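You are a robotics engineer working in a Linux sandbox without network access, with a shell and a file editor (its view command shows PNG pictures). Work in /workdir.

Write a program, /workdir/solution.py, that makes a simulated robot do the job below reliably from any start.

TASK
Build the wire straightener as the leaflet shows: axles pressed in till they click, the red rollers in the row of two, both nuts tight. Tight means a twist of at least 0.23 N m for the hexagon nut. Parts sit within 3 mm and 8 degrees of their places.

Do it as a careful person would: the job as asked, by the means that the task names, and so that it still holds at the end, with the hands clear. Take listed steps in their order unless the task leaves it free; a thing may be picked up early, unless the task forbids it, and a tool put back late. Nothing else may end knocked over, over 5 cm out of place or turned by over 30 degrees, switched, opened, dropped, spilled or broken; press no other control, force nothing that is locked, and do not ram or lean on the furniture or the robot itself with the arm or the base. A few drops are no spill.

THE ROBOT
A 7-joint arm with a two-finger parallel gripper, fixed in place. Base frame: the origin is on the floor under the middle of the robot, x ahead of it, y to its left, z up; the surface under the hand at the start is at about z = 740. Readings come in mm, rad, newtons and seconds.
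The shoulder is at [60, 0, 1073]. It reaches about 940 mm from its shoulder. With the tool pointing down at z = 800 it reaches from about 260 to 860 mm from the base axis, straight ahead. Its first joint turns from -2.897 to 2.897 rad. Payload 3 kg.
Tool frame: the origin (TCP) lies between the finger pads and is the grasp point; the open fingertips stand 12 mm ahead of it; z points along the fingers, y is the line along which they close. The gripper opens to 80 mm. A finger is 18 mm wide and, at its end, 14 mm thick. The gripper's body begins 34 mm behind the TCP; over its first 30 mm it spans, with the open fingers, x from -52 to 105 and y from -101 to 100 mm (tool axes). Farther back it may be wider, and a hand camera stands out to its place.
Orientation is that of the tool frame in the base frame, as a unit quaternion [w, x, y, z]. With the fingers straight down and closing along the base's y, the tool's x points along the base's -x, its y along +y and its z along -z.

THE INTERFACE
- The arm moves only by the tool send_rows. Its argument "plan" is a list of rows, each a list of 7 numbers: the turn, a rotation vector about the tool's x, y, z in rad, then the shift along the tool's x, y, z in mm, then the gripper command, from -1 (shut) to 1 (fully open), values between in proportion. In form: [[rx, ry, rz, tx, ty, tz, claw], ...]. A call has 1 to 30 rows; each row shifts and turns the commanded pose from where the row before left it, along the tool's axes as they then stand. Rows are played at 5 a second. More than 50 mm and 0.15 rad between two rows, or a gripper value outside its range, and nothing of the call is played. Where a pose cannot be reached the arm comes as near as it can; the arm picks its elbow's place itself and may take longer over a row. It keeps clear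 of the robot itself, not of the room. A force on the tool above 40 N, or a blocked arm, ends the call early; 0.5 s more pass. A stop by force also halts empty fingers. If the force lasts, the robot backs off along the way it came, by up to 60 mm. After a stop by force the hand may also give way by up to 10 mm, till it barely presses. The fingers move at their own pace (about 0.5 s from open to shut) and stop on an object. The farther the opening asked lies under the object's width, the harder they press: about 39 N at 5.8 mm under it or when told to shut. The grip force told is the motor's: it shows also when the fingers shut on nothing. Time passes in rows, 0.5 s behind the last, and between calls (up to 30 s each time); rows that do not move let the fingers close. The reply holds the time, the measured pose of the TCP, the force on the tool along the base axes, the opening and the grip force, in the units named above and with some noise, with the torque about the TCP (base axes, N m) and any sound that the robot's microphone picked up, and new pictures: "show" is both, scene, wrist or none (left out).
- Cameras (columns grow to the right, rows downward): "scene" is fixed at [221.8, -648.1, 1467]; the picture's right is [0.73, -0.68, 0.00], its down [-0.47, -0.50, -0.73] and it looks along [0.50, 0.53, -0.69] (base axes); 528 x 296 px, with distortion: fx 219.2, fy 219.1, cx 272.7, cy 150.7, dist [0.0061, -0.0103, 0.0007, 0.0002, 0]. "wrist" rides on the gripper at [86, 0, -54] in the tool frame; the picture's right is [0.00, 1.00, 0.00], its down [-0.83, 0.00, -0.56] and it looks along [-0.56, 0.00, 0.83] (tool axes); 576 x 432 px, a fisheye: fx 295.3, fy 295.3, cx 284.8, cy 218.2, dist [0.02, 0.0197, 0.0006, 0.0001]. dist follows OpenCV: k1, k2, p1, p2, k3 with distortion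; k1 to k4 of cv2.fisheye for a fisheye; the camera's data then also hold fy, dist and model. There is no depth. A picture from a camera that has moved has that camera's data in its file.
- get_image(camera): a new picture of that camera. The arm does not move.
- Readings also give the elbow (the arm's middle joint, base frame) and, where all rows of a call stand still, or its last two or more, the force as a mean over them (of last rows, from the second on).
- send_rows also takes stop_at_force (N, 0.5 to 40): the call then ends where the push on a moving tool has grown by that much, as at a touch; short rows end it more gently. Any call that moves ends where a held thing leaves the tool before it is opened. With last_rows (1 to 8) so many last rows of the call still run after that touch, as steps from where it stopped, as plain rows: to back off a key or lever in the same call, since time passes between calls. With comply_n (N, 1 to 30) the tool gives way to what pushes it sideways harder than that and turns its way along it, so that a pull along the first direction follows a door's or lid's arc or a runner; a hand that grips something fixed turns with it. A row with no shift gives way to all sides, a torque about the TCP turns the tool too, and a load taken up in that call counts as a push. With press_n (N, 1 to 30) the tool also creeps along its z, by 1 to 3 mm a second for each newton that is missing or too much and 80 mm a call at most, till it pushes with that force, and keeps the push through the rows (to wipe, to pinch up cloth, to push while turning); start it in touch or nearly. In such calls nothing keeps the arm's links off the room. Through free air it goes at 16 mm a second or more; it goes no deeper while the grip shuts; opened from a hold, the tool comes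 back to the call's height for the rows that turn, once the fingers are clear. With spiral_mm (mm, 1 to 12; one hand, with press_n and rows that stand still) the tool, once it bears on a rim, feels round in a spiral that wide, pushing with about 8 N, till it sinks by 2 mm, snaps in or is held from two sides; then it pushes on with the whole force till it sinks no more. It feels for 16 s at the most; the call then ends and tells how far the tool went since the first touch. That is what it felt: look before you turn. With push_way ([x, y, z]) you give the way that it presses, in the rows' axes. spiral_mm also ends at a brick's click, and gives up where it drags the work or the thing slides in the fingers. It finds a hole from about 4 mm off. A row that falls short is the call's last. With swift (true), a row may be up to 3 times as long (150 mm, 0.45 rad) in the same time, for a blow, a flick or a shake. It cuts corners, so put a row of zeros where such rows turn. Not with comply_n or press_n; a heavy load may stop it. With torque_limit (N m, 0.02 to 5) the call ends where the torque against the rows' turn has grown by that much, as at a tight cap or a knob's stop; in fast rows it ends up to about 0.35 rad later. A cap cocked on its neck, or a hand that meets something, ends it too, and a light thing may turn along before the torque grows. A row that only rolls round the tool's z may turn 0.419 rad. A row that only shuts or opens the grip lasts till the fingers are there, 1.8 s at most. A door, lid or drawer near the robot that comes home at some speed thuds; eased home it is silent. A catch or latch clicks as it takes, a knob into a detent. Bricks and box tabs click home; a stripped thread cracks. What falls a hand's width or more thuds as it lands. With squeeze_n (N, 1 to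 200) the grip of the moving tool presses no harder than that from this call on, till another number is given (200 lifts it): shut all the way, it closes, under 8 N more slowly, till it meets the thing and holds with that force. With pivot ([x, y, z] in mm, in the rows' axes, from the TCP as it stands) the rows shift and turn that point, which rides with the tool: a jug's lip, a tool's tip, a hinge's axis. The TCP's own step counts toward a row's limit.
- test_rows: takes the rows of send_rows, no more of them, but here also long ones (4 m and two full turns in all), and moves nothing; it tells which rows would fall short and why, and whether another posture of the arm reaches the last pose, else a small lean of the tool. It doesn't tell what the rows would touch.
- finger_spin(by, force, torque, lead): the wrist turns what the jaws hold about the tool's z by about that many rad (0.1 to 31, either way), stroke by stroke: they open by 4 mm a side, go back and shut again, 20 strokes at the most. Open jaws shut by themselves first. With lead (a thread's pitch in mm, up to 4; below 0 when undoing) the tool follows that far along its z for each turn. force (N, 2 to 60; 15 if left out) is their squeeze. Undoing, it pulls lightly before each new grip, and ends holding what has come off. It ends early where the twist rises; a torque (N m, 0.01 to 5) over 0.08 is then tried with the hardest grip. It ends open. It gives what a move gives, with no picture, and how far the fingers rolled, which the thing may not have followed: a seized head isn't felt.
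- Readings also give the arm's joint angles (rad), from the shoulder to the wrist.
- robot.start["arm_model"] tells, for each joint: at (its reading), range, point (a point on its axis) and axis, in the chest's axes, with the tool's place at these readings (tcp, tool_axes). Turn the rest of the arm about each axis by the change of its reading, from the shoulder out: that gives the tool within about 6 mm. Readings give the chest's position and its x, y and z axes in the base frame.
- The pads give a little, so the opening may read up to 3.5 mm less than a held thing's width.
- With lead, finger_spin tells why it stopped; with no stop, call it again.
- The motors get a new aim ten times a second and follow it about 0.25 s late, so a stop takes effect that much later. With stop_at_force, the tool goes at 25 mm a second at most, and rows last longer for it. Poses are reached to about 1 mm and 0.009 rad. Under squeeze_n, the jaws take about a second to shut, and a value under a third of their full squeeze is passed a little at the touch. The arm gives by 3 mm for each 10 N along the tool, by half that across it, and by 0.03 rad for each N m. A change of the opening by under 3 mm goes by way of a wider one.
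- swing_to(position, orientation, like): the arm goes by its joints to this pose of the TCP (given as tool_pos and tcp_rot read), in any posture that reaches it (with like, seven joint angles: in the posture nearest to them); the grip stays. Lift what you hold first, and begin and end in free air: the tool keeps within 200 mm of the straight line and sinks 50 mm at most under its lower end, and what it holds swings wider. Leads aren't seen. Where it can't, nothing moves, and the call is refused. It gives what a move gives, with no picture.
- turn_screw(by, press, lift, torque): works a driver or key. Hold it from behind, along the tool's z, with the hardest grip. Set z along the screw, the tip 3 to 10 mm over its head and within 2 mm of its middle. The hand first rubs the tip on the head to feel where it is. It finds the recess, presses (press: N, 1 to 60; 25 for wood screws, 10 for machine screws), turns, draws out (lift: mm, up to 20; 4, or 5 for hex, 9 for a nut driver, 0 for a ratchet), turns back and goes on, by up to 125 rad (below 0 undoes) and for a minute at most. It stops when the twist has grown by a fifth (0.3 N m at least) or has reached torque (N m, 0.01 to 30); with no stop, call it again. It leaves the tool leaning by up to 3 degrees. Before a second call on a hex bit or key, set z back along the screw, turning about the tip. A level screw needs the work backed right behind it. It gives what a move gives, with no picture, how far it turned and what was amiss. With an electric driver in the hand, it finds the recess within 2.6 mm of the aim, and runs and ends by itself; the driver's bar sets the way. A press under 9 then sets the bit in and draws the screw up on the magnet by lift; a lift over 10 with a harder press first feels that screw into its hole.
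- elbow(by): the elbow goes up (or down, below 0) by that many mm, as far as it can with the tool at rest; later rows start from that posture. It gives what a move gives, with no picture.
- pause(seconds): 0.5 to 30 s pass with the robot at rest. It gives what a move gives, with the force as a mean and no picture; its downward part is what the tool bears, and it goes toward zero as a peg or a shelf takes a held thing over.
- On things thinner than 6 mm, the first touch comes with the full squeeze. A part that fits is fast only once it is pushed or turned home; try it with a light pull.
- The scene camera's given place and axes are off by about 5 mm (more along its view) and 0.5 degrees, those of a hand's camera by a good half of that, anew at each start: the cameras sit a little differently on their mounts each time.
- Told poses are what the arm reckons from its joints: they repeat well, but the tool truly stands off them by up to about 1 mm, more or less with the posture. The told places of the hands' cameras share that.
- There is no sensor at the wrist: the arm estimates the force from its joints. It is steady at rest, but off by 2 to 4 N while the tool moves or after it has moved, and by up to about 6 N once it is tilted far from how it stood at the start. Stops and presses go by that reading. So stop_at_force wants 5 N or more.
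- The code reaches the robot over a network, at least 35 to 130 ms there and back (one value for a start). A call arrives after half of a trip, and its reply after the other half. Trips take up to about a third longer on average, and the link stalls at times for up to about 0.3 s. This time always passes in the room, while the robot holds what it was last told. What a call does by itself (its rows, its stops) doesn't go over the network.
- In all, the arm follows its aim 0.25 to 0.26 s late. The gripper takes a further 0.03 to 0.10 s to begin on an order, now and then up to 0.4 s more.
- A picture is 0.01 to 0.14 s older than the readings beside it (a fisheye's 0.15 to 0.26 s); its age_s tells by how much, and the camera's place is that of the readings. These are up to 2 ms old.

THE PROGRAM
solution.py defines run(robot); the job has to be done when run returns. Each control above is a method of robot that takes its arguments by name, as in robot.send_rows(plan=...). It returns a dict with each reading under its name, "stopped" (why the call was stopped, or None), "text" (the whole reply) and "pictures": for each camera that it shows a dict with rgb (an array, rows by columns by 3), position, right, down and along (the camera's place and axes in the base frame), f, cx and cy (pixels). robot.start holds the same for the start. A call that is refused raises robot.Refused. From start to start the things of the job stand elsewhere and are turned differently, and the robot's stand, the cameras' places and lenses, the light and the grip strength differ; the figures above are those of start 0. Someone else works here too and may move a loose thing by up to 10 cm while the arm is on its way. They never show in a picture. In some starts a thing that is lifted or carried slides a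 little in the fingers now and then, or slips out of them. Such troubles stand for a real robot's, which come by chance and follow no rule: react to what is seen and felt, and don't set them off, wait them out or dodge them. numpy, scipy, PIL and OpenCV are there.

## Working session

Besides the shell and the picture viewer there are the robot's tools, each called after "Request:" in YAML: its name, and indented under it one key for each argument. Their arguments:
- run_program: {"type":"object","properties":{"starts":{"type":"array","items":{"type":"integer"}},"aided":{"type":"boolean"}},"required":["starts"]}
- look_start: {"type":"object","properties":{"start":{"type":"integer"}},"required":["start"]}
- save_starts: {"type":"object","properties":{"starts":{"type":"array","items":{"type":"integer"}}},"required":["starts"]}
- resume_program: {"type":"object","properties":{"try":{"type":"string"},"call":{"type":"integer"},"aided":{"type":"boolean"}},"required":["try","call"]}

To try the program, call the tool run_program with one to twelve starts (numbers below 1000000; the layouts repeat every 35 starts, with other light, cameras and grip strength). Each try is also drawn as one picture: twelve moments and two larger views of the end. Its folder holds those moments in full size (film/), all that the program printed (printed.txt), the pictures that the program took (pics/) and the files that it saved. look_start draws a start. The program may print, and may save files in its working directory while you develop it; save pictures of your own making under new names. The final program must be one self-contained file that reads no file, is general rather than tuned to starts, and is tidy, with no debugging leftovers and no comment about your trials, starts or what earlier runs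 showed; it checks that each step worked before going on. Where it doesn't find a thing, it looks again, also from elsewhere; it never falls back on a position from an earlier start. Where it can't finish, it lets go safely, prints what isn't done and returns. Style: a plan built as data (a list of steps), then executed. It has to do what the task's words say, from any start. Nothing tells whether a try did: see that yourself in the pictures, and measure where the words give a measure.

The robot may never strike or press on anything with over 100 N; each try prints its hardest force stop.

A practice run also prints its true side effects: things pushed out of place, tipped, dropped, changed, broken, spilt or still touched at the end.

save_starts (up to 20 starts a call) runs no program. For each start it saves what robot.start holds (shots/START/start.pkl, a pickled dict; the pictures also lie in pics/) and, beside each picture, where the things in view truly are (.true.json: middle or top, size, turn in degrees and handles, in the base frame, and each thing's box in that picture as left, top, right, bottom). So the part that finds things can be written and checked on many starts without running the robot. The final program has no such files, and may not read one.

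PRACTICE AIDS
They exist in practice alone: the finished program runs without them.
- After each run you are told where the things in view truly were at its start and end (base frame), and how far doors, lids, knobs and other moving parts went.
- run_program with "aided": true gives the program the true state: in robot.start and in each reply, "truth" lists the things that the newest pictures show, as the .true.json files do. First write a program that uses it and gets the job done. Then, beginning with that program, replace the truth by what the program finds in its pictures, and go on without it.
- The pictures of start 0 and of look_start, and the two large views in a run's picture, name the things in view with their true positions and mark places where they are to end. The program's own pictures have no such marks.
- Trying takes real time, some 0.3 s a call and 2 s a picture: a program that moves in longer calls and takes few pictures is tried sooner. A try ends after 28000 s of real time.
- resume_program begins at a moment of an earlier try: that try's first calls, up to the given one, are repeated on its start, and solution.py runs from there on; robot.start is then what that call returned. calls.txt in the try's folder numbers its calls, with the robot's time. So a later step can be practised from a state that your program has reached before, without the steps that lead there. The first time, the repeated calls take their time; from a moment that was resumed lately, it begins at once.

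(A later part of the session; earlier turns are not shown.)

```bash
cd /workdir; ls; ls runs | tail -20; wc -l src/*.py dev/*.py; cat mk.sh
```

```text
dev
mk.sh
old
pics
runs
shots
solution.py
src
start0
tmp
012_start6
013_start0
014_start0
015_start1
015_start2
016_start1
016_start3
016_start4
016_start5
016_start6
016_start7
017_start0
018_start8
018_start9
019_start8
020_start8
021_start2
021_start3
022_start2
022_start3
   32 src/10_core.py
   48 src/12_kinds.py
  150 src/15_geometry.py
  108 src/20_view.py
  175 src/30_fit.py
  115 src/35_find.py
  158 src/40_scene.py
  157 src/45_hand.py
  125 src/50_arm.py
  432 src/60_build.py
   41 dev/base.py
   54 dev/cam.py
   31 dev/drop.py
   19 dev/e1.py
   28 dev/e2.py
   56 dev/e3.py
   53 dev/e4.py
   14 dev/e5.py
   54 dev/e6.py
   36 dev/e7.py
   39 dev/e8.py
   22 dev/e9.py
   76 dev/hook.py
   31 dev/n1.py
   53 dev/n2.py
   58 dev/off.py
 2165 total
#!/bin/bash
cd /workdir; python3 - "$@" <<'P'
import glob,sys
s='\n\n'.join(open(f).read() for f in sorted(glob.glob('src/*.py')))
for f in sys.argv[1:]: s+=open(f'dev/{f}.py').read()
open('solution.py','w').write(s); compile(s,'solution.py','exec'); print(len(s.splitlines()),'lines')
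P
```

```bash
cd /workdir; cat src/10_core.py src/12_kinds.py src/15_geometry.py src/20_view.py
```

```text
"""Builds the wire straightener in the leaflet's order. Lengths are in mm, angles in rad."""
from collections import namedtuple
from copy import copy
from dataclasses import dataclass
from functools import lru_cache, partial
from itertools import islice, product

import cv2
import numpy as np
from scipy import ndimage
from scipy.optimize import least_squares
from scipy.spatial import cKDTree
from scipy.spatial.distance import cdist
from scipy.spatial.transform import Rotation

UP = np.array([0.0, 0.0, 1.0])
SHOULDER = np.array([60.0, 0.0, 1073.0])
TABLE = 740.0
BED_TOP = TABLE + 18
RACK_FLOOR = TABLE + 4
RACK_TOP = TABLE + 30
AXLE_TOP = TABLE + 106
STUD_TOP = TABLE + 120
BED_SIZE = np.array([296.0, 120.0])
PLATE_SIZE = np.array([288.0, 86.0])
HANDLE_SIZE = np.array([60.0, 16.0])
RACK_SIZE = np.array([210.0, 42.0])
ROW_OF_THREE = np.array([[-80.0, 29.0], [0.0, 29.0], [80.0, 29.0]])
ROW_OF_TWO = np.array([[-40.0, -29.0], [40.0, -29.0]])
HOLES = np.vstack([ROW_OF_THREE, ROW_OF_TWO])
STUDS = np.array([[-128.0, 0.0], [128.0, 0.0]])
PITCH = 1.5
@dataclass(frozen=True)
class Kind:
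    """A sort of part. Its foot passes the height mouth on the way down to the height seat.

    The fingers take it grip mm under its top. Each mark is a ring by which it is known from
    above: height over the foot, inner and outer radius, material, the share of that material
    which rules the part out and the share which confirms it.
    """
    name: str
    colour: str
    radius: float
    bore: float
    height: float
    seat: float
    mouth: float = STUD_TOP
    grip: float = 16.0
    flange: float = 0.0
    thread: float = 0.0
    marks: tuple = ()


STUD = Kind("stud", "steel", 5, 0, 102, BED_TOP)
AXLE = Kind("axle", "steel", 6, 0, 100, BED_TOP - 12, BED_TOP, grip=18, marks=(
    (100, 0, 4, "steel", 0.15, 0.8), (100, 9, 14, "steel", 1.0, 0.3)))
LINER = Kind("bronze liner", "bronze", 10, 6.3, 76, BED_TOP, AXLE_TOP, flange=6, marks=(
    (3, 6, 13, "bronze", 0.15, 0.9), (3, 21, 27, "bronze", 0.9, 0.3), (40, 0, 8, "bronze", 0.15, 0.9),
    (70, 0, 8, "bronze", 0.15, 0.7), (76, 15, 20, "bronze", 1.0, 0.4)))
SPACER = Kind("spacer tube", "black", 12, 5.5, 77, BED_TOP, grip=7, marks=(
    (5, 0, 9, "black", 0.15, 0.8), (5, 17, 22, "black", 0.9, 0.3), (40, 0, 9, "black", 0.15, 0.8),
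    (77, 0, 4, "black", 0.15, 0.9), (77, 17, 22, "black", 0.9, 0.3)))
RED = Kind("red roller", "red", 26, 10.75, 72, BED_TOP + 3, AXLE_TOP, marks=(
    (72, 14, 24, "red", 0.15, 0.9), (72, 0, 8, "red", 1.0, 0.3), (72, 30, 36, "red", 1.0, 0.4),
    (30, 10, 22, "red", 0.15, 0.8)))
SILVER = Kind("silver roller", "steel", 26, 10.75, 72, BED_TOP + 3, AXLE_TOP, marks=(
    (72, 14, 24, "steel", 0.15, 0.9), (72, 0, 8, "black", 0.1, 0.7), (72, 30, 36, "steel", 1.0, 0.4)))
PLATE = Kind("top plate", "steel", 8, 0, 28, BED_TOP + 77, grip=8)
NUT = Kind("nut", "steel", 8.5, 5.1, 8, BED_TOP + 83, grip=0, thread=11.5, marks=(
    (8, 6, 8.5, "steel", 0.3, 0.8), (8, 15, 21, "steel", 0.5, 0.15), (0, 15, 24, "foreign", 0.7, 0.3)))
ROUND = (RED, SILVER, LINER, SPACER, AXLE)

Step = namedtuple("Step", "kind seat")
PLAN = [*(Step(AXLE, hole) for hole in HOLES),
        *(Step(LINER, hole) for hole in HOLES),
        *(Step(SPACER, stud) for stud in STUDS),
        *(Step(RED, hole) for hole in ROW_OF_TWO),
        *(Step(SILVER, hole) for hole in ROW_OF_THREE),
        Step(PLATE, np.zeros(2)),
        *(Step(NUT, stud) for stud in STUDS)]
# Geometry

def wrap(angle, period=2 * np.pi):
    return (angle + period / 2) % period - period / 2


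def heading(angle):
    return np.array([np.cos(angle), np.sin(angle), 0.0])


def azimuth(p):
    return float(np.arctan2(p[1], p[0]))


def apart(a, b):
    return float(np.hypot(a[0] - b[0], a[1] - b[1]))


def at_height(p, z):
    return np.array([p[0], p[1], z], float)


def tilted(yaw, tilt=0.0):
    """Axes turned by yaw, with the upright one tilted towards that heading."""
    c, s, ct, st = np.cos(yaw), np.sin(yaw), np.cos(tilt), np.sin(tilt)
    return np.array([[c * ct, -s, c * st], [s * ct, c, s * st], [-st, 0, ct]])


def arc(radius, z, angles):
    return np.column_stack([radius * np.cos(angles), radius * np.sin(angles), np.full(len(angles), z)])


def circle(radius, z, count=36):
    return arc(radius, z, np.arange(count) * 2 * np.pi / count)


def grid(size):
    u, v = (np.linspace(-side / 2, side / 2, int(side / 8) + 2) for side in size)
    return np.dstack(np.meshgrid(u, v)).reshape(-1, 2)


def pillars(places, tops):
    """Points from the tops down to the bench."""
    tops = np.column_stack([places[:, :2], np.broadcast_to(tops, len(places))])
    points = (tops - np.arange(0, 280, 14)[:, None, None] * UP).reshape(-1, 3)
    return points[points[:, 2] > TABLE]


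class Frame(namedtuple("Frame", "x y yaw", defaults=[0.0] * 3)):
    """A place and a turn on the bench."""

    def world(self, local, z):
        local = np.asarray(local, float)
        c, s = np.cos(self.yaw), np.sin(self.yaw)
        u, v = local[..., 0], local[..., 1]
        return np.stack([self.x + c * u - s * v, self.y + s * u + c * v, z + 0 * u], -1)

    def local(self, points):
        return (np.asarray(points, float)[..., :2] - self[:2]) @ tilted(self.yaw)[:2, :2]

    def shifted(self, local):
        return Frame(*self.world(local, 0)[:2], self.yaw)

    def turned(self, angle):
        return self._replace(yaw=self.yaw + angle)

    def covers(self, size, points):
        return (np.abs(self.local(points)) < np.array(size) / 2).all(-1)

    def sides(self, size, z):
        corners = np.array([[1, 1], [-1, 1], [-1, -1], [1, -1], [1, 1]]) * size / 2
        return [self.world(np.linspace(a, b, int(np.linalg.norm(b - a) / 6))[1:-1], z)
                for a, b in zip(corners, corners[1:])]


class Pose(namedtuple("Pose", "p yaw lean", defaults=[0.0])):
    """The tool, fingers down, camera behind the heading yaw; a lean above 0 raises the camera."""

    @property
    def R(self):
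        return tilted(self.yaw, self.lean + np.pi)

    def shifted(self, by):
        return self._replace(p=self.p + by)

    def at(self, z):
        return self._replace(p=at_height(self.p, z))


@lru_cache(None)
def shape(kind):
    """Points on a part's surface, in its own frame."""
    if kind is PLATE:
        layers = [(PLATE_SIZE, 0), (PLATE_SIZE, 6), (HANDLE_SIZE, 17), (HANDLE_SIZE, kind.height)]
        return np.vstack([Frame().world(grid(size), z) for size, z in layers])
    rings = [(kind.radius, z) for z in np.linspace(0, kind.height, int(kind.height / 10) + 2)]
    rings += [(kind.radius + kind.flange, 0), (kind.radius / 2, kind.height)]
    return np.vstack([circle(radius, z, 4 * int(2 + kind.radius / 8)) for radius, z in rings])


@dataclass(eq=False)
class Part:
    """A part, with the middle of its foot and its axes; the last one runs from foot to top."""
    kind: Kind
    foot: np.ndarray
    R: np.ndarray

    @classmethod
    def standing(cls, kind, place, floor):
        return cls(kind, at_height(place, floor), tilted(place.yaw))

    @classmethod
    def lying(cls, kind, place, floor):
        R = tilted(place.yaw, np.pi / 2 + kind.flange / kind.height)
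        middle = at_height(place, floor + kind.radius + kind.flange / 2)
        return cls(kind, middle - R[:, 2] * kind.height / 2, R)

    @property
    def axis(self):
        return self.R[:, 2]

    @property
    def upright(self):
        return self.axis[2] > 0.9

    @property
    def middle(self):
        return self.foot + self.axis * self.kind.height / 2

    @property
    def place(self):
        return Frame(*self.middle[:2], azimuth(self.R[:, 0] if self.upright else self.axis))

    @property
    def points(self):
        return self.world(shape(self.kind))

    @property
    def floor(self):
        return self.points[:, 2].min()

    def world(self, local):
        return self.foot + local @ self.R.T

    def moved(self, shift, turn, pivot):
        R = Rotation.from_rotvec(turn).as_matrix()
        return Part(self.kind, pivot + shift + R @ (self.foot - pivot), R @ self.R)

    def reversed(self):
        return Part(self.kind, self.foot + self.axis * self.kind.height, self.R * [-1, 1, -1])
# Pictures

def ramp(x, zero, one):
    return np.clip((x - zero) / (one - zero), 0, 1)


def material(tones, name):
    """How much each pixel looks like the material, from 0 to 1."""
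    red, yellow, light = tones[..., 0], tones[..., 1], tones[..., 2]
    warm = red + yellow
    if name == "bench":
        return ramp(np.maximum(np.abs(red), np.abs(yellow) * 0.8), 0.1, 0.06) * ramp(light, -0.9, -0.6)
    if name == "foreign":
        return 1 - np.maximum(material(tones, "bench"), material(tones, "blue"))
    if name == "steel":
        return ramp(warm, -0.12, -0.24) * ramp(warm, -0.65, -0.5) * ramp(light, -0.7, -0.45)
    if name == "rack":
        return ramp(warm, -0.12, -0.24) * ramp(warm, -0.7, -0.55) * ramp(light, 0.0, -0.25)
    if name == "black":
        return ramp(light, -0.55, -0.85) * ramp(warm, 0.5, 0.3)
    if name == "blue":
        return ramp(warm, -0.5, -0.7)
    if name == "bronze":
        return ramp(yellow, 0.15, 0.35) * ramp(red, 0.75, 0.6)
    if name == "carton":
        return ramp(warm, 0.1, 0.18) * ramp(red, 0.5, 0.4)
    return ramp(red, 0.4, 0.6)


class View:
    """One picture of the hand camera; its tones are logarithms relative to the bench's top."""

    def __init__(self, picture, tool_p, tool_R, opening, mount):
        self.rgb = np.asarray(picture["rgb"])[..., :3].astype(np.float32)
        self.focal = np.array([picture["f"], picture["fy"]], float)
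        self.centre = np.array([picture["cx"], picture["cy"]], float)
        self.dist = np.array(picture["dist"], float)
        self.told_p = np.array(picture["position"], float)
        axes = np.array([picture["right"], picture["down"], picture["along"]], float).T
        self.told_R = Rotation.from_matrix(axes).as_matrix()
        self.tool_p, self.tool_R, self.opening = tool_p, tool_R, opening
        self.remount(mount)
        self.tones = self._tones()
        self.open = self._past_the_hand()
        self.material = lru_cache(None)(partial(material, self.tones))

    def remount(self, mount):
        self.p = self.told_p + self.told_R @ mount[:3]
        self.R = self.told_R @ Rotation.from_rotvec(mount[3:]).as_matrix()

    def _tones(self):
        r, g, b = np.log(cv2.GaussianBlur(self.rgb, (0, 0), 0.7) + 4).transpose(2, 0, 1)
        tones = np.dstack([r - g, g - b, (r + g + b) / 3])
        smooth = cv2.blur(tones, (5, 5))[::3, ::3]
        grey_body = np.median(smooth[-3:, 20:45].reshape(-1, 3), 0)
        bench = grey_body + [0.12, 0.18, 0.0]
        for _ in range(4):
            alike = np.abs(smooth[..., :2] - bench[:2]).max(-1) < 0.06
            if alike.mean() > 0.02:
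                bench = np.median(smooth[alike], 0)
        return tones - bench.astype(np.float32)

    def _past_the_hand(self):
        """1 where the camera sees past the gripper's body and fingers."""
        height, width = self.rgb.shape[:2]
        pixels = np.stack(np.meshgrid(np.arange(0, width, 2) + 0.5, np.arange(0, height, 2) + 0.5), -1)
        rays = self.rays(pixels) @ self.tool_R
        eye = (self.p - self.tool_p) @ self.tool_R
        free = np.linalg.norm(pixels - self.centre, axis=-1) < 1.1 * self.focal[0]
        for x in (22, 10, 0, -10):
            _, y, z = (eye + rays * ((x - eye[0]) / np.minimum(rays[..., :1], -1e-3))).transpose(2, 0, 1)
            out = np.abs(y) - self.opening / 2
            free &= z > -33 if x > 10 else (z > 15) | (out < -3) | (out > 22 - 0.4 * z)
        free[[0, -1]] = free[:, [0, -1]] = False
        return cv2.resize(free.astype(np.float32), (width, height))

    def _stretch(self, theta):
        return np.polyval([*self.dist[::-1], 1.0], theta * theta)

    def project(self, points):
        c = (np.asarray(points, float) - self.p) @ self.R
        r = np.hypot(c[..., 0], c[..., 1]) + 1e-9
        theta = np.arctan2(r, c[..., 2])
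        return c[..., :2] * (theta * self._stretch(theta) / r)[..., None] * self.focal + self.centre

    def rays(self, pixels):
        xy = (np.asarray(pixels, float) - self.centre) / self.focal
        r = np.hypot(xy[..., 0], xy[..., 1]) + 1e-9
        theta = r
        for _ in range(6):
            theta = r / self._stretch(theta)
        side = xy * (np.sin(theta) / r)[..., None]
        return np.concatenate([side, np.cos(theta)[..., None]], -1) @ self.R.T

    def without(self, parts):
        """This view, blind where the parts are in the way."""
        view = copy(self)
        view.open = self.open.copy()
        for part in parts:
            hull = cv2.convexHull(np.clip(self.project(part.points), -2000, 2000).round().astype(np.int32))
            cv2.fillConvexPoly(view.open, hull, 0)
            cv2.polylines(view.open, [hull], True, 0, 5)
        return view


def read(image, pixels):
    """The image at pixels of shape (rows, columns, 2); 0 outside it."""
    return cv2.remap(image, pixels.astype(np.float32), None, cv2.INTER_LINEAR)
```

```bash
cd /workdir; cat src/30_fit.py src/35_find.py
```

```text
# Fitting outlines to edges

BLUER, DARKER, ANY = (-0.7, 0.0, 0.7), (-0.58, -0.58, -0.58), (0.0, 0.0, 0.0)
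Fit = namedtuple("Fit", "found support")


def trace(view, outline, span):
    """The strongest edge within span pixels across each point of an outline.

    An outline lists lines that run anticlockwise round a thing, each with the colour by which
    the inside stands out. Returns edge pixels, normals, and which points are in sight and clear.
    """
    lines = [view.project(points) for points, _ in outline]
    at = np.vstack(lines)
    along = np.vstack([np.gradient(line, axis=0) for line in lines])
    out = along[:, ::-1] * [-1, 1] / (np.linalg.norm(along, axis=1, keepdims=True) + 1e-9)
    contrast = np.vstack([np.tile(colour, (len(points), 1)) for points, colour in outline])
    offsets = np.arange(-span - 2, span + 2.01, 0.25)
    probes = at[:, None] + out[:, None] * offsets[:, None]
    fall = -4 * ndimage.gaussian_filter1d(read(view.rgb, probes), 3, axis=1, order=1, mode="nearest")
    strength = np.where(contrast.any(1)[:, None], np.einsum("nkc,nc->nk", fall, contrast),
                        np.linalg.norm(fall, axis=2))
    peak = (strength >= np.roll(strength, 1, 1)) & (strength >= np.roll(strength, -1, 1))
    strength = strength * peak * (np.abs(offsets) <= span)
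    best = (strength * (1 - 0.5 * (offsets / span) ** 2)).argmax(1)
    each = np.arange(len(at))
    in_sight = read(view.open, at[None])[0] > 0.9
    return probes[each, best], out, in_sight, in_sight & (strength[each, best] > 3.5)


def fit(views, outline, guess, spread, spans):
    """Shifts the values, each by about its spread at most, till outline(values, view) lies on edges.

    The support is the share of the outline in sight that the views bear out.
    """
    guess, spread = np.array(guess, float), np.array(spread, float)
    scale = np.diag(spread)[:, spread > 0]
    shifts = np.zeros(scale.shape[1])
    for span in spans:
        traces = [trace(view, outline(guess + scale @ shifts, view), span) for view in views]

        def misses(trial):
            parts = []
            for view, (edge, out, _, clear) in zip(views, traces):
                points = np.vstack([line for line, _ in outline(guess + scale @ trial, view)])
                parts.append(((view.project(points) - edge) * out).sum(1)[clear])
            return np.concatenate(parts + [0.5 * trial])

        shifts = least_squares(misses, shifts, loss="cauchy", f_scale=span / 4, max_nfev=12).x
    hits = np.abs(misses(shifts)[:-len(shifts)]) < 0.8
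    return Fit(guess + scale @ shifts, hits.sum() / max(sum(t[2].sum() for t in traces), 20))


def best_of(fits):
    return max(fits, key=lambda result: result.support)


def bed_outline(bed, holes):
    rims = [(circle(6.2, BED_TOP, 24) + bed.world(hole, 0), DARKER) for hole in holes]
    return rims + [(side, BLUER) for side in bed.sides(BED_SIZE, BED_TOP)]


def top_outline(kind, slack):
    """The edges on top of a part, in its own frame; slack widens its outer and its inner rim."""
    if kind is PLATE:
        holes = [(hole, 7.2) for hole in HOLES] + [(stud, 6.2) for stud in STUDS]
        rims = [circle(radius + slack[1], 6, 24) + at_height(at, 0) for at, radius in holes]
        return [(line, ANY) for line in rims + Frame().sides(PLATE_SIZE, 6)]
    if kind is NUT:
        flat = [[kind.radius + slack[0], along] for along in np.linspace(-3.5, 3.5, 6)]
        flats = [Frame(0, 0, (k + 0.5) * np.pi / 3).world(flat, kind.height) for k in range(6)]
        return [(line, ANY) for line in flats + [circle(kind.bore + slack[1], kind.height, 18)]]
    if kind is AXLE:
        return [(circle(kind.radius - 0.6 + slack[0], kind.height - 1), ANY)]
    return [(circle(kind.radius - 0.4 + slack[0], kind.height - 0.5), ANY),
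            (circle(kind.bore + slack[1], kind.height - 1.5 * (kind.radius > 20), 54), DARKER)]


def side_outline(kind, eye):
    """The flanks and the chamfered ends of a round part as seen from the eye, in its own frame."""
    edge = np.arccos(min(kind.radius / np.hypot(*eye[:2]), 0.9))
    near_side = azimuth(eye) + np.linspace(-edge, edge, 16)
    heights = np.linspace(6, kind.height - 4, 14)[:, None]
    lines = [arc(kind.radius, 0, near_side[[end]]) + heights * UP for end in (0, -1)]
    ends = [(0, -1, kind.radius + kind.flange, 0 if kind.flange else 1.5), (kind.height, 1, kind.radius, 1.5)]
    for z, way, radius, chamfer in ends:
        if way * (eye[2] - z) > 0:
            lines.append(arc(radius - chamfer, z, near_side + np.pi))
            lines.append(circle(kind.bore, z, 16) if kind.bore else lines[-1])
        else:
            lines += [arc(radius, z - way * chamfer, near_side)] * 2
    return [(line, ANY) for line in lines]


def fit_bed(views, bed, holes, spans):
    values, support = fit(views, lambda values, _: bed_outline(Frame(*values), holes), bed, [2, 2, 0.02], spans)
    return Fit(Frame(*values), support)


def fit_part(views, part, spread, axes=np.eye(3), pivot=None):
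    """Shifts the part along the axes and turns it about them, by about the six spreads at most."""
    from_above = part.kind not in ROUND or (part.upright and pivot is None)
    pivot = part.middle if pivot is None else pivot

    def moved(values):
        return part.moved(axes @ values[:3], axes @ values[3:6], pivot)

    def outline(values, view):
        trial = moved(values)
        eye = (view.p - trial.foot) @ trial.R
        lines = top_outline(part.kind, values[6:]) if from_above else side_outline(part.kind, eye)
        if from_above and part.kind is AXLE:
            lines += [(flank[4:], colour) for flank, colour in side_outline(AXLE, eye)[:2]]
        return [(trial.world(line), colour) for line, colour in lines]

    spans = (5, 3, 2) if part.kind in (NUT, AXLE) and from_above else (10, 5, 3, 2)
    values, support = fit(views, outline, np.zeros(8), [*spread, *[0.3 * from_above] * 2], spans)
    return Fit(moved(values), support)


def fit_standing(views, part):
    kind, place = part.kind, part.place
    turns = {PLATE: (0, np.pi), NUT: np.arange(4) * np.pi / 12}.get(kind, [0])
    spread = [4, 4, 0, 0, 0, 0.15 * (kind not in ROUND)]
    fits = []
    for shift in ([0, 0], [3, 0], [-3, 0], [0, 3], [0, -3]):
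        fits += [fit_part(views, Part.standing(kind, place.shifted(shift).turned(turn), part.floor), spread)
                 for turn in turns]
        if best_of(fits).support > 0.7:
            break
    return best_of(fits)


def fit_lying(views, part):
    """A part on its side: level on its floor, unless a sloping one fits much better."""
    kind = part.kind
    guesses = [Part.lying(kind, part.place.shifted([along, 0]).turned(turn), part.floor)
               for turn in ((0, np.pi) if kind.flange else [0]) for along in (0, -6, 6)]
    level = best_of(fit_part(views, guess, [5, 4, 0, 0, 0, 0.1], tilted(guess.place.yaw)) for guess in guesses)
    sloping = best_of(fit_part(views, guess, [5, 4, 4, 0, 0.08, 0.1], tilted(guess.place.yaw))
                      for guess in (level.found, part))
    return sloping if sloping.support > level.support + 0.12 else level


def locate(views, part):
    """Fits a loose part to the three nearest views that show it; one view alone counts half."""
    top = at_height(part.middle, part.points[:, 2].max())
    showing = [view for view in views if read(view.open, view.project([[top]]))[0, 0] > 0.9]
    if not showing:
        return Fit(part, 0.0)
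    showing.sort(key=lambda view: np.linalg.norm(view.p - part.middle))
    found, support = (fit_standing if part.upright else fit_lying)(showing[:3], part)
    return Fit(found, support * min(len(showing) / 2, 1))


def fit_held(view, part):
    """A part in the fingers, which may have slid along them or swivelled between them."""
    axes, pivot = view.tool_R, view.tool_p
    spread = [1.0 if part.kind is PLATE else 0.3, 1, 3, 0, 0.02, 0]
    fits = [fit_part([view], part, spread, axes, pivot)]
    if fits[0].support < 0.45:
        fits += [fit_part([view], part.moved(-slide * part.axis, axes[:, 1] * swivel, pivot), spread, axes, pivot)
                 for slide, swivel in product((0, 5, 10), (0, 0.12, -0.12, 0.25, -0.25, 0.4, -0.4))]
    return best_of(fits)


def calibrate(views, bed):
    """Fits the bed's place and the camera's mount to several views of the bare bed."""
    def outline(values, view):
        view.remount(values[3:])
        return bed_outline(Frame(*values[:3]), HOLES)

    spread = [10, 10, 0.1, 3, 3, 4, 0.006, 0.006, 0.006]
    return best_of(fit(views, outline, [*bed.turned(turn), *np.zeros(6)], spread, (12, 8, 4, 2, 2))
                   for turn in (0, np.pi))
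# Searching the bench

def ring(inner, outer, pitch):
    reach = int(outer / pitch) + 1
    r = np.hypot(*np.mgrid[-reach:reach + 1, -reach:reach + 1]) * pitch
    kernel = ramp(r, outer + pitch / 2, outer - pitch / 2) * ramp(r, inner - pitch, inner)
    return (kernel / kernel.sum()).astype(np.float32)


class Map:
    """Several views laid over each other as seen from above; they agree at a surface's true height."""

    def __init__(self, views, centre, reach, pitch=2.0):
        self.views, self.pitch = views, pitch
        self.size = 4 * int(np.ceil(reach / pitch / 2))
        self.corner = np.array(centre[:2], float) - pitch * (self.size - 1) / 2
        self._cache = {}

    def place(self, row, column):
        return self.corner + self.pitch * np.stack([column, row], -1)

    @property
    def places(self):
        return self.place(*np.mgrid[:self.size, :self.size])

    def layers(self, name, z):
        """Each view's material at height z, and its weight: nearer views count for more."""
        ticks = np.arange(self.size // 4) * 4 + 1.5
        xy = self.place(*np.meshgrid(ticks, ticks, indexing="ij"))
        points = np.dstack([xy, np.full(xy.shape[:2], z)])
        for view in self.views:
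            distance = np.linalg.norm(points - view.p, axis=-1)
            weight = ((view.p[2] - z) / distance) ** 2 * (300 / distance) ** 3
            coarse = np.dstack([view.project(points), weight]).astype(np.float32)
            fine = cv2.resize(coarse, (self.size, self.size))
            yield read(view.material(name), fine[..., :2]), read(view.open, fine[..., :2]) * fine[..., 2]

    def share(self, name, z):
        if (name, z) not in self._cache:
            total, weights = 0.0, 1e-4
            for layer, weight in self.layers(name, z):
                total, weights = total + layer * weight, weights + weight
            self._cache[name, z] = total / weights
        return self._cache[name, z]

    def likeness(self, kind, foot):
        """How well a standing part of the kind would explain the views, at every place."""
        score = 1.0
        for height, inner, outer, name, *limits in kind.marks:
            kernel = ring(inner, outer, self.pitch)
            score = score * ramp(cv2.filter2D(self.share(name, foot + height), -1, kernel), *limits)
        return cv2.GaussianBlur(score, (0, 0), 1.5 / self.pitch)

    def peaks(self, score, spacing, least):
        """The places of the score's peaks, with their scores, best first."""
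        highest = ndimage.maximum_filter(score, int(spacing / self.pitch) + 1)
        rows, columns = np.nonzero((score >= highest) & (score > least))
        found = []
        for k in np.argsort(-score[rows, columns]):
            place = Frame(*self.place(rows[k], columns[k]))
            if all(apart(place, other) > spacing for other, _ in found):
                found.append((place, float(score[rows[k], columns[k]])))
        return found

    def match(self, share, pattern, reach, yaws, where):
        """The frame in which the share is most inside and least outside the pattern, and the score."""
        cells = int(reach / self.pitch)
        offsets = np.dstack(np.mgrid[-cells:cells + 1, -cells:cells + 1][::-1]) * self.pitch
        best = None, -np.inf
        for yaw in yaws:
            inside, outside = pattern(*Frame(0, 0, yaw).local(offsets).transpose(2, 0, 1))
            kernel = (inside / inside.sum() - outside / outside.sum()).astype(np.float32)
            score = cv2.filter2D(share, -1, kernel, borderType=cv2.BORDER_CONSTANT) * where
            at = np.unravel_index(score.argmax(), score.shape)
            if score[at] > best[1]:
                best = Frame(*self.place(*at), yaw), float(score[at])
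        return best

    def slab(self, share, size, where=True, rim=24):
        """The frame of the rectangle that best covers the share, and the score."""
        def pattern(u, v):
            out = np.maximum(np.abs(u) - size[0] / 2, np.abs(v) - size[1] / 2)
            return out < 0, (out > 0) & (out < rim)

        return self.match(share, pattern, np.hypot(*size) / 2 + 1.5 * rim, np.arange(0, np.pi, 10 / size[0]), where)

    def fallen(self, kind, floor, where):
        """The likeliest part of the kind that lies on its side on that floor, and the score."""
        z = floor + kind.radius
        share = (self.share(kind.colour, z) + self.share("foreign", z)) / 2
        place, score = self.slab(share, (kind.height, 2 * kind.radius), where, 12)
        return Part.lying(kind, place, floor), score

    def leaflet(self, away, where):
        """The middle of the leaflet's foot, turned away from the robot."""
        def pattern(u, v):
            paper = (u > 0) & (np.abs(v) < 210)
            return paper & (u < 90), ~paper & (np.abs(u - 10) < 40) & (np.abs(v) < 245)

        return self.match(self.share("steel", TABLE), pattern, 260, away + np.arange(-0.8, 0.8, 0.04), where)

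    def cells(self, mask):
        return self.place(*np.nonzero(mask))

    def disc(self, diameter):
        return cv2.getStructuringElement(cv2.MORPH_ELLIPSE, (int(diameter / self.pitch) | 1,) * 2)

    def bench(self):
        """The mask of the bench that lies round the map's middle."""
        top = (self.share("bench", TABLE) > 0.7).astype(np.uint8)
        labels, _ = ndimage.label(cv2.morphologyEx(top, cv2.MORPH_OPEN, self.disc(14)))
        inner = labels[self.size // 3:-self.size // 3, self.size // 3:-self.size // 3]
        ours = labels == np.bincount(inner[inner > 0], minlength=1).argmax()
        hull = cv2.convexHull(cv2.findNonZero(ours.astype(np.uint8)))
        return cv2.fillConvexPoly(np.zeros_like(top), hull, 1) > 0
```

```bash
cd /workdir; cat src/40_scene.py src/45_hand.py src/50_arm.py
```

```text
class Scene:
    """What stands where: the bed with what is fitted, the loose parts, and the things to keep off."""

    def __init__(self):
        self.bed = None
        self.done = []
        self.loose = []
        self.doubted = []
        self.fixtures = np.zeros((0, 3))
        self.room = np.zeros((0, 2))
        self.centre = None
        self.bare = None

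    def wanted(self, kind):
        return sum(step.kind is kind for step in PLAN[len(self.done):])

    def seated(self, step):
        return Part.standing(step.kind, self.bed.shifted(step.seat), step.kind.seat)

    def assembly(self, steps):
        return [self.seated(step) for step in [*(Step(STUD, stud) for stud in STUDS), *steps]]

    def cloud(self, loose, steps=None):
        """Points on everything that the hand could touch, with these parts loose and these fitted."""
        parts = loose + self.assembly(self.done if steps is None else steps)
        bed = pillars(self.bed.world(grid(BED_SIZE), 0), BED_TOP)
        return np.vstack([self.fixtures, bed, *(part.points for part in parts)])

    def around(self, part, loose, steps=None):
        """The points near a part that stand up from its floor, without its own."""
        cloud = near(self.cloud([other for other in loose if other is not part], steps), part.middle)
        return cloud[cloud[:, 2] > part.floor + 1]

    def shut_in(self, part):
        """Whether the build will have put the part out of the hand's reach when its turn comes."""
        turn = max(k for k, step in enumerate(PLAN) if step.kind is part.kind)
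        return not ranked(grasps(part), self.around(part, [], PLAN[:turn]), least=7)

    def in_doubt(self, part):
        return sum(other.kind is part.kind and other.upright == part.upright
                   and apart(other.middle, part.middle) < 10 for other in self.doubted)

    def missing(self, kind):
        return self.wanted(kind) - sum(part.kind is kind and not self.in_doubt(part) for part in self.loose)

    def follow_bed(self, views, spans=(5, 3, 2)):
        """Corrects the bed's place; False unless the views show it about where it was."""
        views = [view.without(self.assembly(self.done) + self.loose) for view in views]
        bed, support = fit_bed(views, self.bed, HOLES[len(self.done):], spans)
        if support > 0.4:
            self.bed = bed
        return support > 0.4

    def find_bed(self, views):
        if not self.follow_bed(views):
            ground = Map(views, self.bed, 320, 4.0)
            close = np.linalg.norm(ground.places - self.bed[:2], axis=-1) < 140
            bed, _ = ground.slab(ground.share("blue", BED_TOP), BED_SIZE, close)
            self.bed = bed._replace(yaw=self.bed.yaw + wrap(bed.yaw - self.bed.yaw, np.pi))
            self.follow_bed(views, (12, 8, 4, 2))

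    def read(self, views):
        """Finds the bed, the loose parts and the things round them in views of the whole bench."""
        earlier, self.loose = self.loose, []
        self.find_bed(views)
        self.centre = self.centre or self.bed
        ground = Map(views, self.centre, 784)
        bench = ground.bench()
        on_bed = self.bed.covers(BED_SIZE + 8, ground.places)
        area, on_rack = self._note_large_things(views, bench & ~on_bed, ground.places)
        for kind in (RED, SILVER, LINER, SPACER, NUT):
            self._note_standing(ground, kind, area)
        self._note_likeliest(views, self._standing_guesses(ground, AXLE, RACK_FLOOR, on_rack), 0.2)
        for kind in (*ROUND, NUT, PLATE):
            if self.missing(kind) > 0 and self.bare is not None:
                floors = [(TABLE, area & ~on_rack & self.bare), (BED_TOP, on_bed), (RACK_TOP, on_rack)]
                guesses = [(part, 0.5 / (1 + self.in_doubt(part))) for part in earlier if part.kind is kind]
                self._note_likeliest(views, guesses + self._stray_guesses(views, kind, floors), 0.06)
        self._note_clutter(self._rest_of(views), bench, area & ~on_rack)

    def _rest_of(self, views):
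        """A map of what the views show beside the known parts."""
        known = self.assembly(self.done) + [part for part in self.loose if not self.in_doubt(part)]
        return Map([view.without(known) for view in views], self.centre, 784)

    def _note_large_things(self, views, area, places):
        """Notes the leaflet, the plate and the rack; returns the area left over and that of the rack."""
        rough = Map(views, self.centre, 784, 4.0)
        self.fixtures = np.zeros((0, 3))
        leaflet, score = rough.leaflet(azimuth(self.bed), area[::2, ::2])
        if score > 0.5:
            sheet = np.dstack(np.mgrid[0:160:8, -220:221:10]).reshape(-1, 2)
            self.fixtures = pillars(leaflet.world(sheet, 0), TABLE + 12 + np.minimum(1.8 * sheet[:, 0], 258))
            area = area & ~leaflet.shifted([200, 0]).covers([404, 430], places)
        plate, score = rough.slab(rough.share("steel", TABLE + 6), PLATE_SIZE, area[::2, ::2])
        if score > 0.5 and self.wanted(PLATE):
            self.loose.append(Part.standing(PLATE, plate, TABLE))
            area = area & ~plate.covers(PLATE_SIZE + 10, places)
        rack, score = rough.slab(rough.share("rack", RACK_TOP), RACK_SIZE, area[::2, ::2])
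        if score < 0.3:
            return area, np.zeros_like(area)
        self.fixtures = np.vstack([self.fixtures, pillars(rack.world(grid(RACK_SIZE), 0), RACK_TOP)])
        return area, rack.covers(RACK_SIZE + 12, places)

    def _free(self, ground, area):
        """The area less the places of the loose parts."""
        taken = np.zeros(area.shape, np.uint8)
        for part in self.loose:
            if not self.in_doubt(part):
                cells = ((part.points[:, :2] - ground.corner) / ground.pitch).round().astype(np.int32)
                cv2.fillConvexPoly(taken, cv2.convexHull(cells), 1)
        return area & (cv2.dilate(taken, ground.disc(16)) == 0)

    def _standing_guesses(self, ground, kind, floor, area):
        score = ground.likeness(kind, floor) * self._free(ground, area)
        return [(Part.standing(kind, place, floor), score)
                for place, score in ground.peaks(score, 2 * kind.radius + 4, 0.25)[:8]]

    def _stray_guesses(self, views, kind, floors):
        """Parts that may have fallen onto these floors, upright or on their side, with their scores."""
        ground, guesses = self._rest_of(views), []
        for floor, area in floors:
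            if kind.marks:
                guesses += self._standing_guesses(ground, kind, floor, area)[:4]
            area = self._free(ground, area)
            for _ in range(2 * (kind in ROUND)):
                part, score = ground.fallen(kind, floor, area)
                guesses += [(part, score)] * (score > 0.2)
                area &= ~part.place.covers([2 * kind.height, 2 * kind.radius + 20], ground.places)
        return guesses

    def _note_standing(self, ground, kind, area):
        for part, score in self._standing_guesses(ground, kind, TABLE, area):
            if score > 0.5 and self.missing(kind) > 0:
                self.loose.append(part)

    def _note_likeliest(self, views, guesses, least):
        """Notes the missing parts from the guesses that edges bear out best."""
        fits = [(locate(views, part), score) for part, score in guesses if self.missing(part.kind) > 0]
        for worth, part in sorted(((fit.support ** 2 * score, fit.found) for fit, score in fits), key=lambda f: -f[0]):
            new = all(apart(part.middle, other.middle) > 11 for other in self.loose)
            if worth > least and new and self.missing(part.kind) > 0:
                self.loose.append(part)

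    def _note_clutter(self, ground, bench, area):
        """Cartons count as high, all else that is not bare bench as low."""
        sparse = np.zeros_like(area)
        sparse[::4, ::4] = True
        lids = (ground.share("carton", TABLE + 85) > 0.5) & (np.linalg.norm(ground.places, axis=-1) > 500)
        lids = cv2.morphologyEx(lids.astype(np.uint8), cv2.MORPH_OPEN, ground.disc(44))
        high = (cv2.dilate(lids, ground.disc(16)) > 0) & (ground.share("bench", TABLE) < 0.5)
        inner = cv2.erode(self._free(ground, area).astype(np.uint8), ground.disc(10)) > 0
        low = (ground.share("foreign", TABLE) > 0.65) & inner & ~high
        self.fixtures = np.vstack([self.fixtures, pillars(ground.cells(high & sparse), TABLE + 95),
                                   pillars(ground.cells(low)[::4], TABLE + 35)])
        if self.bare is None:
            self.bare = cv2.dilate((low | high).astype(np.uint8), ground.disc(14)) == 0
        self.room = ground.cells((cv2.erode(bench.astype(np.uint8), ground.disc(140)) > 0) & sparse)
# Planning grasps

LEANS = np.linspace(-0.6, 0.6, 13)
WRIST_RADIUS = 60.0
Option = namedtuple("Option", "cost pose opening hold", defaults=[None])


def hand_boxes(opening):
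    """The hand as boxes that run back along the tool: x from, x to, |y| from, |y| to, z of the front."""
    pad = opening / 2
    return np.array([[-9.3, 9.3, pad, pad + 15, 12], [-10.5, 10.5, pad, pad + 20, -6],
                     [-11, 11, pad, pad + 27, -22], [-23, 23, 0, 102, -35], [-33, 33, 0, 102, -60],
                     [-53, 0, 0, 18, -47], [75, 115, 0, 16, -50], [0, 115, 0, 25, -85],
                     [-55, 55, 0, 95, -112], [-75, 75, 0, 100, -200]])


def wrist(pose):
    """Points along the axis of the arm's wrist, which stands off the tool's axis towards the base."""
    along = pose.R[:, 2]
    back = pose.p - 207 * along
    inwards = heading(azimuth(SHOULDER - back))
    inwards = inwards - along * (inwards @ along)
    inwards /= np.linalg.norm(inwards)
    return back + 88 * inwards + np.outer([-60, 0, 60], np.cross(along, inwards))


def clearance(pose, opening, cloud):
    """The least gap between the hand and the points."""
    x, y, z = ((cloud - pose.p) @ pose.R).T
    boxes = hand_boxes(opening)[:, :, None]
    dx = np.maximum(np.maximum(boxes[:, 0] - x, x - boxes[:, 1]), 0)
    dy = np.maximum(np.maximum(boxes[:, 2] - np.abs(y), np.abs(y) - boxes[:, 3]), 0)
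    dz = np.maximum(z - boxes[:, 4], 0)
    return min(np.sqrt((dx ** 2 + dy ** 2 + dz ** 2).min(initial=1e4)),
               cdist(cloud, wrist(pose)).min(initial=1e3) - WRIST_RADIUS)


def lowest(pose):
    """The height of the hand's lowest corner; all but the fingers get a margin."""
    boxes = hand_boxes(0)
    heights = boxes[:, :2] * pose.R[2, 0] + boxes[:, 4:] * pose.R[2, 2]
    heights[3:] -= 3
    return pose.p[2] + heights.min()


def near(cloud, place, reach=330):
    return cloud[np.linalg.norm(cloud[:, :2] - np.array(place[:2]), axis=1) < reach]


def strain(pose):
    """How awkward the pose is for the arm: stretched, cramped or twisted."""
    back = pose.p - 210 * pose.R[:, 2]
    reach = apart(back, SHOULDER)
    twist = pose.yaw - azimuth(back - SHOULDER)
    if not (255 < reach < 810 and -2.5 < twist < 4.0 and wrist(pose)[:, 2].min() > TABLE + WRIST_RADIUS + 20):
        return np.inf
    stretched = max(reach - 780 + 35 * abs(pose.lean), 0) + max(305 - reach, 0)
    return 0.6 * stretched + 1.5 * abs(twist) + 12 * max(-1.7 - twist, twist - 3.2, 0)


def ranked(options, cloud, least=2.5):
    """The handiest options that keep clear of the points, the best first."""
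    options = [option._replace(cost=option.cost + strain(option.pose)) for option in options]
    options = sorted((option for option in options if np.isfinite(option.cost)), key=lambda option: option.cost)
    gaps = ((option, clearance(option.pose, option.opening, cloud)) for option in options)
    clear = (option._replace(cost=option.cost + 120 / min(gap, 18)) for option, gap in gaps if gap > least)
    return sorted(islice(clear, 40), key=lambda option: option.cost)


def yaws_round(place, offset=0.0, period=np.pi / 12):
    """The tool's yaws, a period apart, over the wrist's whole range at that place."""
    first = azimuth(place) - 3.0
    return np.arange(first + (offset - first) % period, first + 7.5, period)


class Hold:
    """A part in the fingers, in the tool's frame."""

    def __init__(self, part, p, R):
        self.kind = part.kind
        self.part = Part(part.kind, (part.foot - p) @ R, R.T @ part.R)
        lengthwise = self.kind is PLATE and abs(self.part.R[1, 0]) > 0.7
        self.width = HANDLE_SIZE[0] if lengthwise else 2.0 * self.kind.radius
        self.slant = float(np.arctan2(self.part.axis[0], -self.part.axis[2]))

    def at(self, p, R):
        """The part as it is with the tool at that place."""
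        return Part(self.kind, p + R @ self.part.foot, R @ self.part.R)

    def pose(self, foot, yaw):
        """The tool's pose that stands the part upright on that point."""
        pose = Pose(foot, yaw, self.slant)
        return pose.shifted(-pose.R @ self.part.foot)

    def resting(self, spot, yaw):
        """The tool's pose that sets the part on the bench: upright if it can, else on its side."""
        lean = self.slant
        if not self.stands:
            lean -= np.sign(self.slant) * (np.pi / 2 + self.kind.flange / self.kind.height)
        pose = Pose(np.zeros(3), yaw, lean)
        part = self.at(pose.p, pose.R)
        return pose.shifted(at_height(spot - part.middle[:2], TABLE - min(part.floor, lowest(pose))))

    @property
    def straight(self):
        return abs(self.slant) < (0.15 if self.kind in ROUND else 0.08)

    @property
    def stands(self):
        return abs(self.slant) < 1.15 and lowest(self.pose(np.zeros(3), 0.0)) > -0.5

    @property
    def overlap(self):
        """The length over which the pads bear on a round part."""
        x, _, z = self.part.world(np.arange(1, self.kind.height - 1)[:, None] * UP).T
        return np.count_nonzero((np.abs(x) < 9) & (z > -9) & (z < 12))


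def grasps(part):
    """The options for taking a part; those cost more after which it has to be taken anew.

    A nut or a fallen part may be taken a little askew, as it turns to the closing fingers.
    """
    kind, place, floor = part.kind, part.place, part.floor
    askew = (0, 0.25, -0.25) if kind is NUT or not part.upright else [0]
    if part.upright:
        period = {PLATE: np.pi / 2, NUT: np.pi / 3}.get(kind, np.pi / 12)
        depths = [(kind.grip, 0), (4, 12)] if kind in ROUND else [(kind.grip, 0)]
        ways = product([part], [place.yaw], depths, [0.0] if kind is PLATE else LEANS)
    else:
        period = 2 * np.pi
        shares = [(0.28, 0), (0.2, 4), (0.1, 15), (0.5, 0)] + [(0.72, 10)] * (kind.flange > 0)
        ways = product([part] if kind.flange else [part, part.reversed()], [place.yaw, place.yaw + np.pi],
                       [(share * kind.height, cost) for share, cost in shares], np.arange(-0.5, 1.06, 0.125))
    for held, yaw, (depth, cost), lean in ways:
        pose = Pose(held.foot + held.axis * (kind.height - depth), yaw, lean)
        pose = pose.shifted(max(floor + 0.8 - lowest(pose), 0) * UP)
        hold = Hold(held, pose.p, pose.R)
        if kind in ROUND and (hold.overlap < 9 or clearance(pose, hold.width + 18, held.points) < 2):
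            continue
        cost += 100 * abs(lean) + 20 * (not hold.straight) if part.upright else 30 * abs(lean) + 100 * (not hold.stands)
        for square in yaws_round(place, yaw, period):
            hold = Hold(held, pose.p, pose._replace(yaw=square).R) if kind is PLATE else hold
            for turn in askew:
                yield Option(cost + 80 * abs(turn), pose._replace(yaw=square + turn), hold.width + 18, hold)
            if kind in ROUND:
                yield Option(cost + 25, pose._replace(yaw=square), hold.width + 8, hold)


def touches(part, way):
    """The options for setting the shut fingertips on top of a fallen part, to roll it that way."""
    for share, behind, lean in product((0.5, 0.3, 0.7), (5, 0), LEANS[::2]):
        top = part.foot + part.axis * share * part.kind.height + part.kind.radius * UP - behind * way
        for yaw in yaws_round(top, azimuth(way), np.pi / 6):
            pose = Pose(top, yaw, lean)
            tip = pose.R @ [-9 * np.sign(round(lean, 3)), 0, 12]
            yield Option(60 * abs(lean) + 20 * abs(share - 0.5) - behind, pose.shifted(-tip), 0)
# Moving

class Setback(Exception):
    """A step went wrong, but may work at another try."""


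class Arm:
    """Moves the tool along arcs round the base, and keeps track of its aim and of what it holds."""

    def __init__(self, robot):
        self.robot = robot
        self.mount = np.zeros(6)
        self.claw = 1.0
        self.yaw = 0.0
        self.hold = None
        self.clicked = False
        self._read(robot.start)
        self._adopt()

    def _read(self, reply):
        self.reply = reply
        w, x, y, z = reply["tcp_rot"]
        self.p = np.array(reply["tool_pos"], float)
        self.R = Rotation.from_quat([x, y, z, w]).as_matrix()
        self.yaw += wrap(azimuth(self.R[:, 1]) - np.pi / 2 - self.yaw)
        self.opening = reply["opening"]
        self.clicked |= "snap" in reply["text"]

    def _adopt(self):
        """Takes the measured pose for the commanded one."""
        self.aim = Pose(self.p, self.yaw, float(np.arctan2(self.R[2, 0], -self.R[2, 2])))
        self._aim_R = self.R

    def _send(self, rows, way=(), **options):
        """Plays the rows, which lead through the poses of the way; True if no stop came in between."""
        try:
            self._read(self.robot.send_rows(plan=rows, **options))
        except self.robot.Refused as refusal:
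            raise Setback(f"a move was refused: {refusal}")
        end, stopped = way[-1] if way else self.aim, self.reply["stopped"]
        if way:
            reached = min(way, key=self._gap).yaw if stopped else end.yaw
            self.yaw = reached + wrap(self.yaw - reached)
        if stopped or "press_n" in options or self._gap(end) > 8:
            self._adopt()
        elif way:
            error = Rotation.from_matrix(end.R.T @ self.R).as_rotvec()
            self.aim = end.shifted(0.25 * (self.p - end.p))
            self._aim_R = end.R @ Rotation.from_rotvec(0.25 * error).as_matrix()
        if self.hold and self.opening < self.hold.width - 6:
            name = self.hold.kind.name
            self.release(80)
            raise Setback(f"the {name} slipped out of the fingers")
        return not stopped

    def _gap(self, pose):
        return np.linalg.norm(pose.p - self.p) + 100 * np.linalg.norm(pose.R - self.R)

    def path(self, poses, step=45.0, turn=0.13):
        """The poses on the way through these, at most a step and a turn apart."""
        def polar(pose):
            return np.array([np.hypot(*pose.p[:2]), azimuth(pose.p), pose.p[2], pose.yaw, pose.lean])

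        way = []
        for start, end in zip([self.aim, *poses], poses):
            a, b = polar(start), polar(end)
            d = b - a
            length = np.linalg.norm([d[0], d[1] * max(a[0], b[0]), d[2]])
            count = int(max(length / step, np.hypot(d[3], d[4]) / turn)) + 1
            way += [Pose(heading(az) * r + z * UP, yaw, lean)
                    for r, az, z, yaw, lean in np.linspace(a, b, count + 1)[1:]]
        return way

    def _rows(self, way):
        rows, p, R = [], self.aim.p, self._aim_R
        for pose in way:
            spin = Rotation.from_matrix(R.T @ pose.R).as_rotvec()
            rows.append([*spin.tolist(), *(R.T @ (pose.p - p)).tolist(), self.claw])
            p, R = pose.p, pose.R
        return rows

    def reaches(self, *poses):
        try:
            reply = self.robot.test_rows(plan=self._rows(self.path(poses, 150, 0.45)))
        except self.robot.Refused:
            return False
        return "would fall short" not in reply

    def move(self, *poses, step=45.0, turn=0.13, **options):
        """Goes through the poses; True if no stop came in between."""
        way = self.path(poses, step, turn)
        return all(self._send(self._rows(way[k:k + 30]), way[k:k + 30], **options) for k in range(0, len(way), 30))

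    def go(self, *poses, **options):
        if not self.move(*poses, **options):
            raise Setback(self.reply["stopped"])

    def roll(self, angle):
        """Turns the upright tool about its own axis, anticlockwise as seen from above."""
        count = int(abs(angle) / 0.4) + 1
        way = [self.aim._replace(yaw=self.aim.yaw + angle * (k + 1) / count) for k in range(count)]
        self._send([[0.0, 0.0, -angle / count, 0.0, 0.0, 0.0, self.claw]] * count, way)

    def rest(self, rows=1, **options):
        self._send([[0.0] * 6 + [self.claw]] * rows, **options)

    def grip(self, opening):
        self.claw = float(np.clip(opening / 40 - 1, -1, 1))
        self.rest()

    def release(self, opening):
        self.hold = None
        self.grip(opening)

    def press(self, force, **options):
        """Pushes straight down with that force."""
        self.rest(6, press_n=force, push_way=(-UP @ self.R).tolist(), **options)

    def look(self):
        self.rest(show="wrist")
        return View(self.reply["pictures"]["wrist"], self.p, self.R, self.opening, self.mount)

    @property
    def held(self):
        return self.hold.at(self.p, self.R)
```

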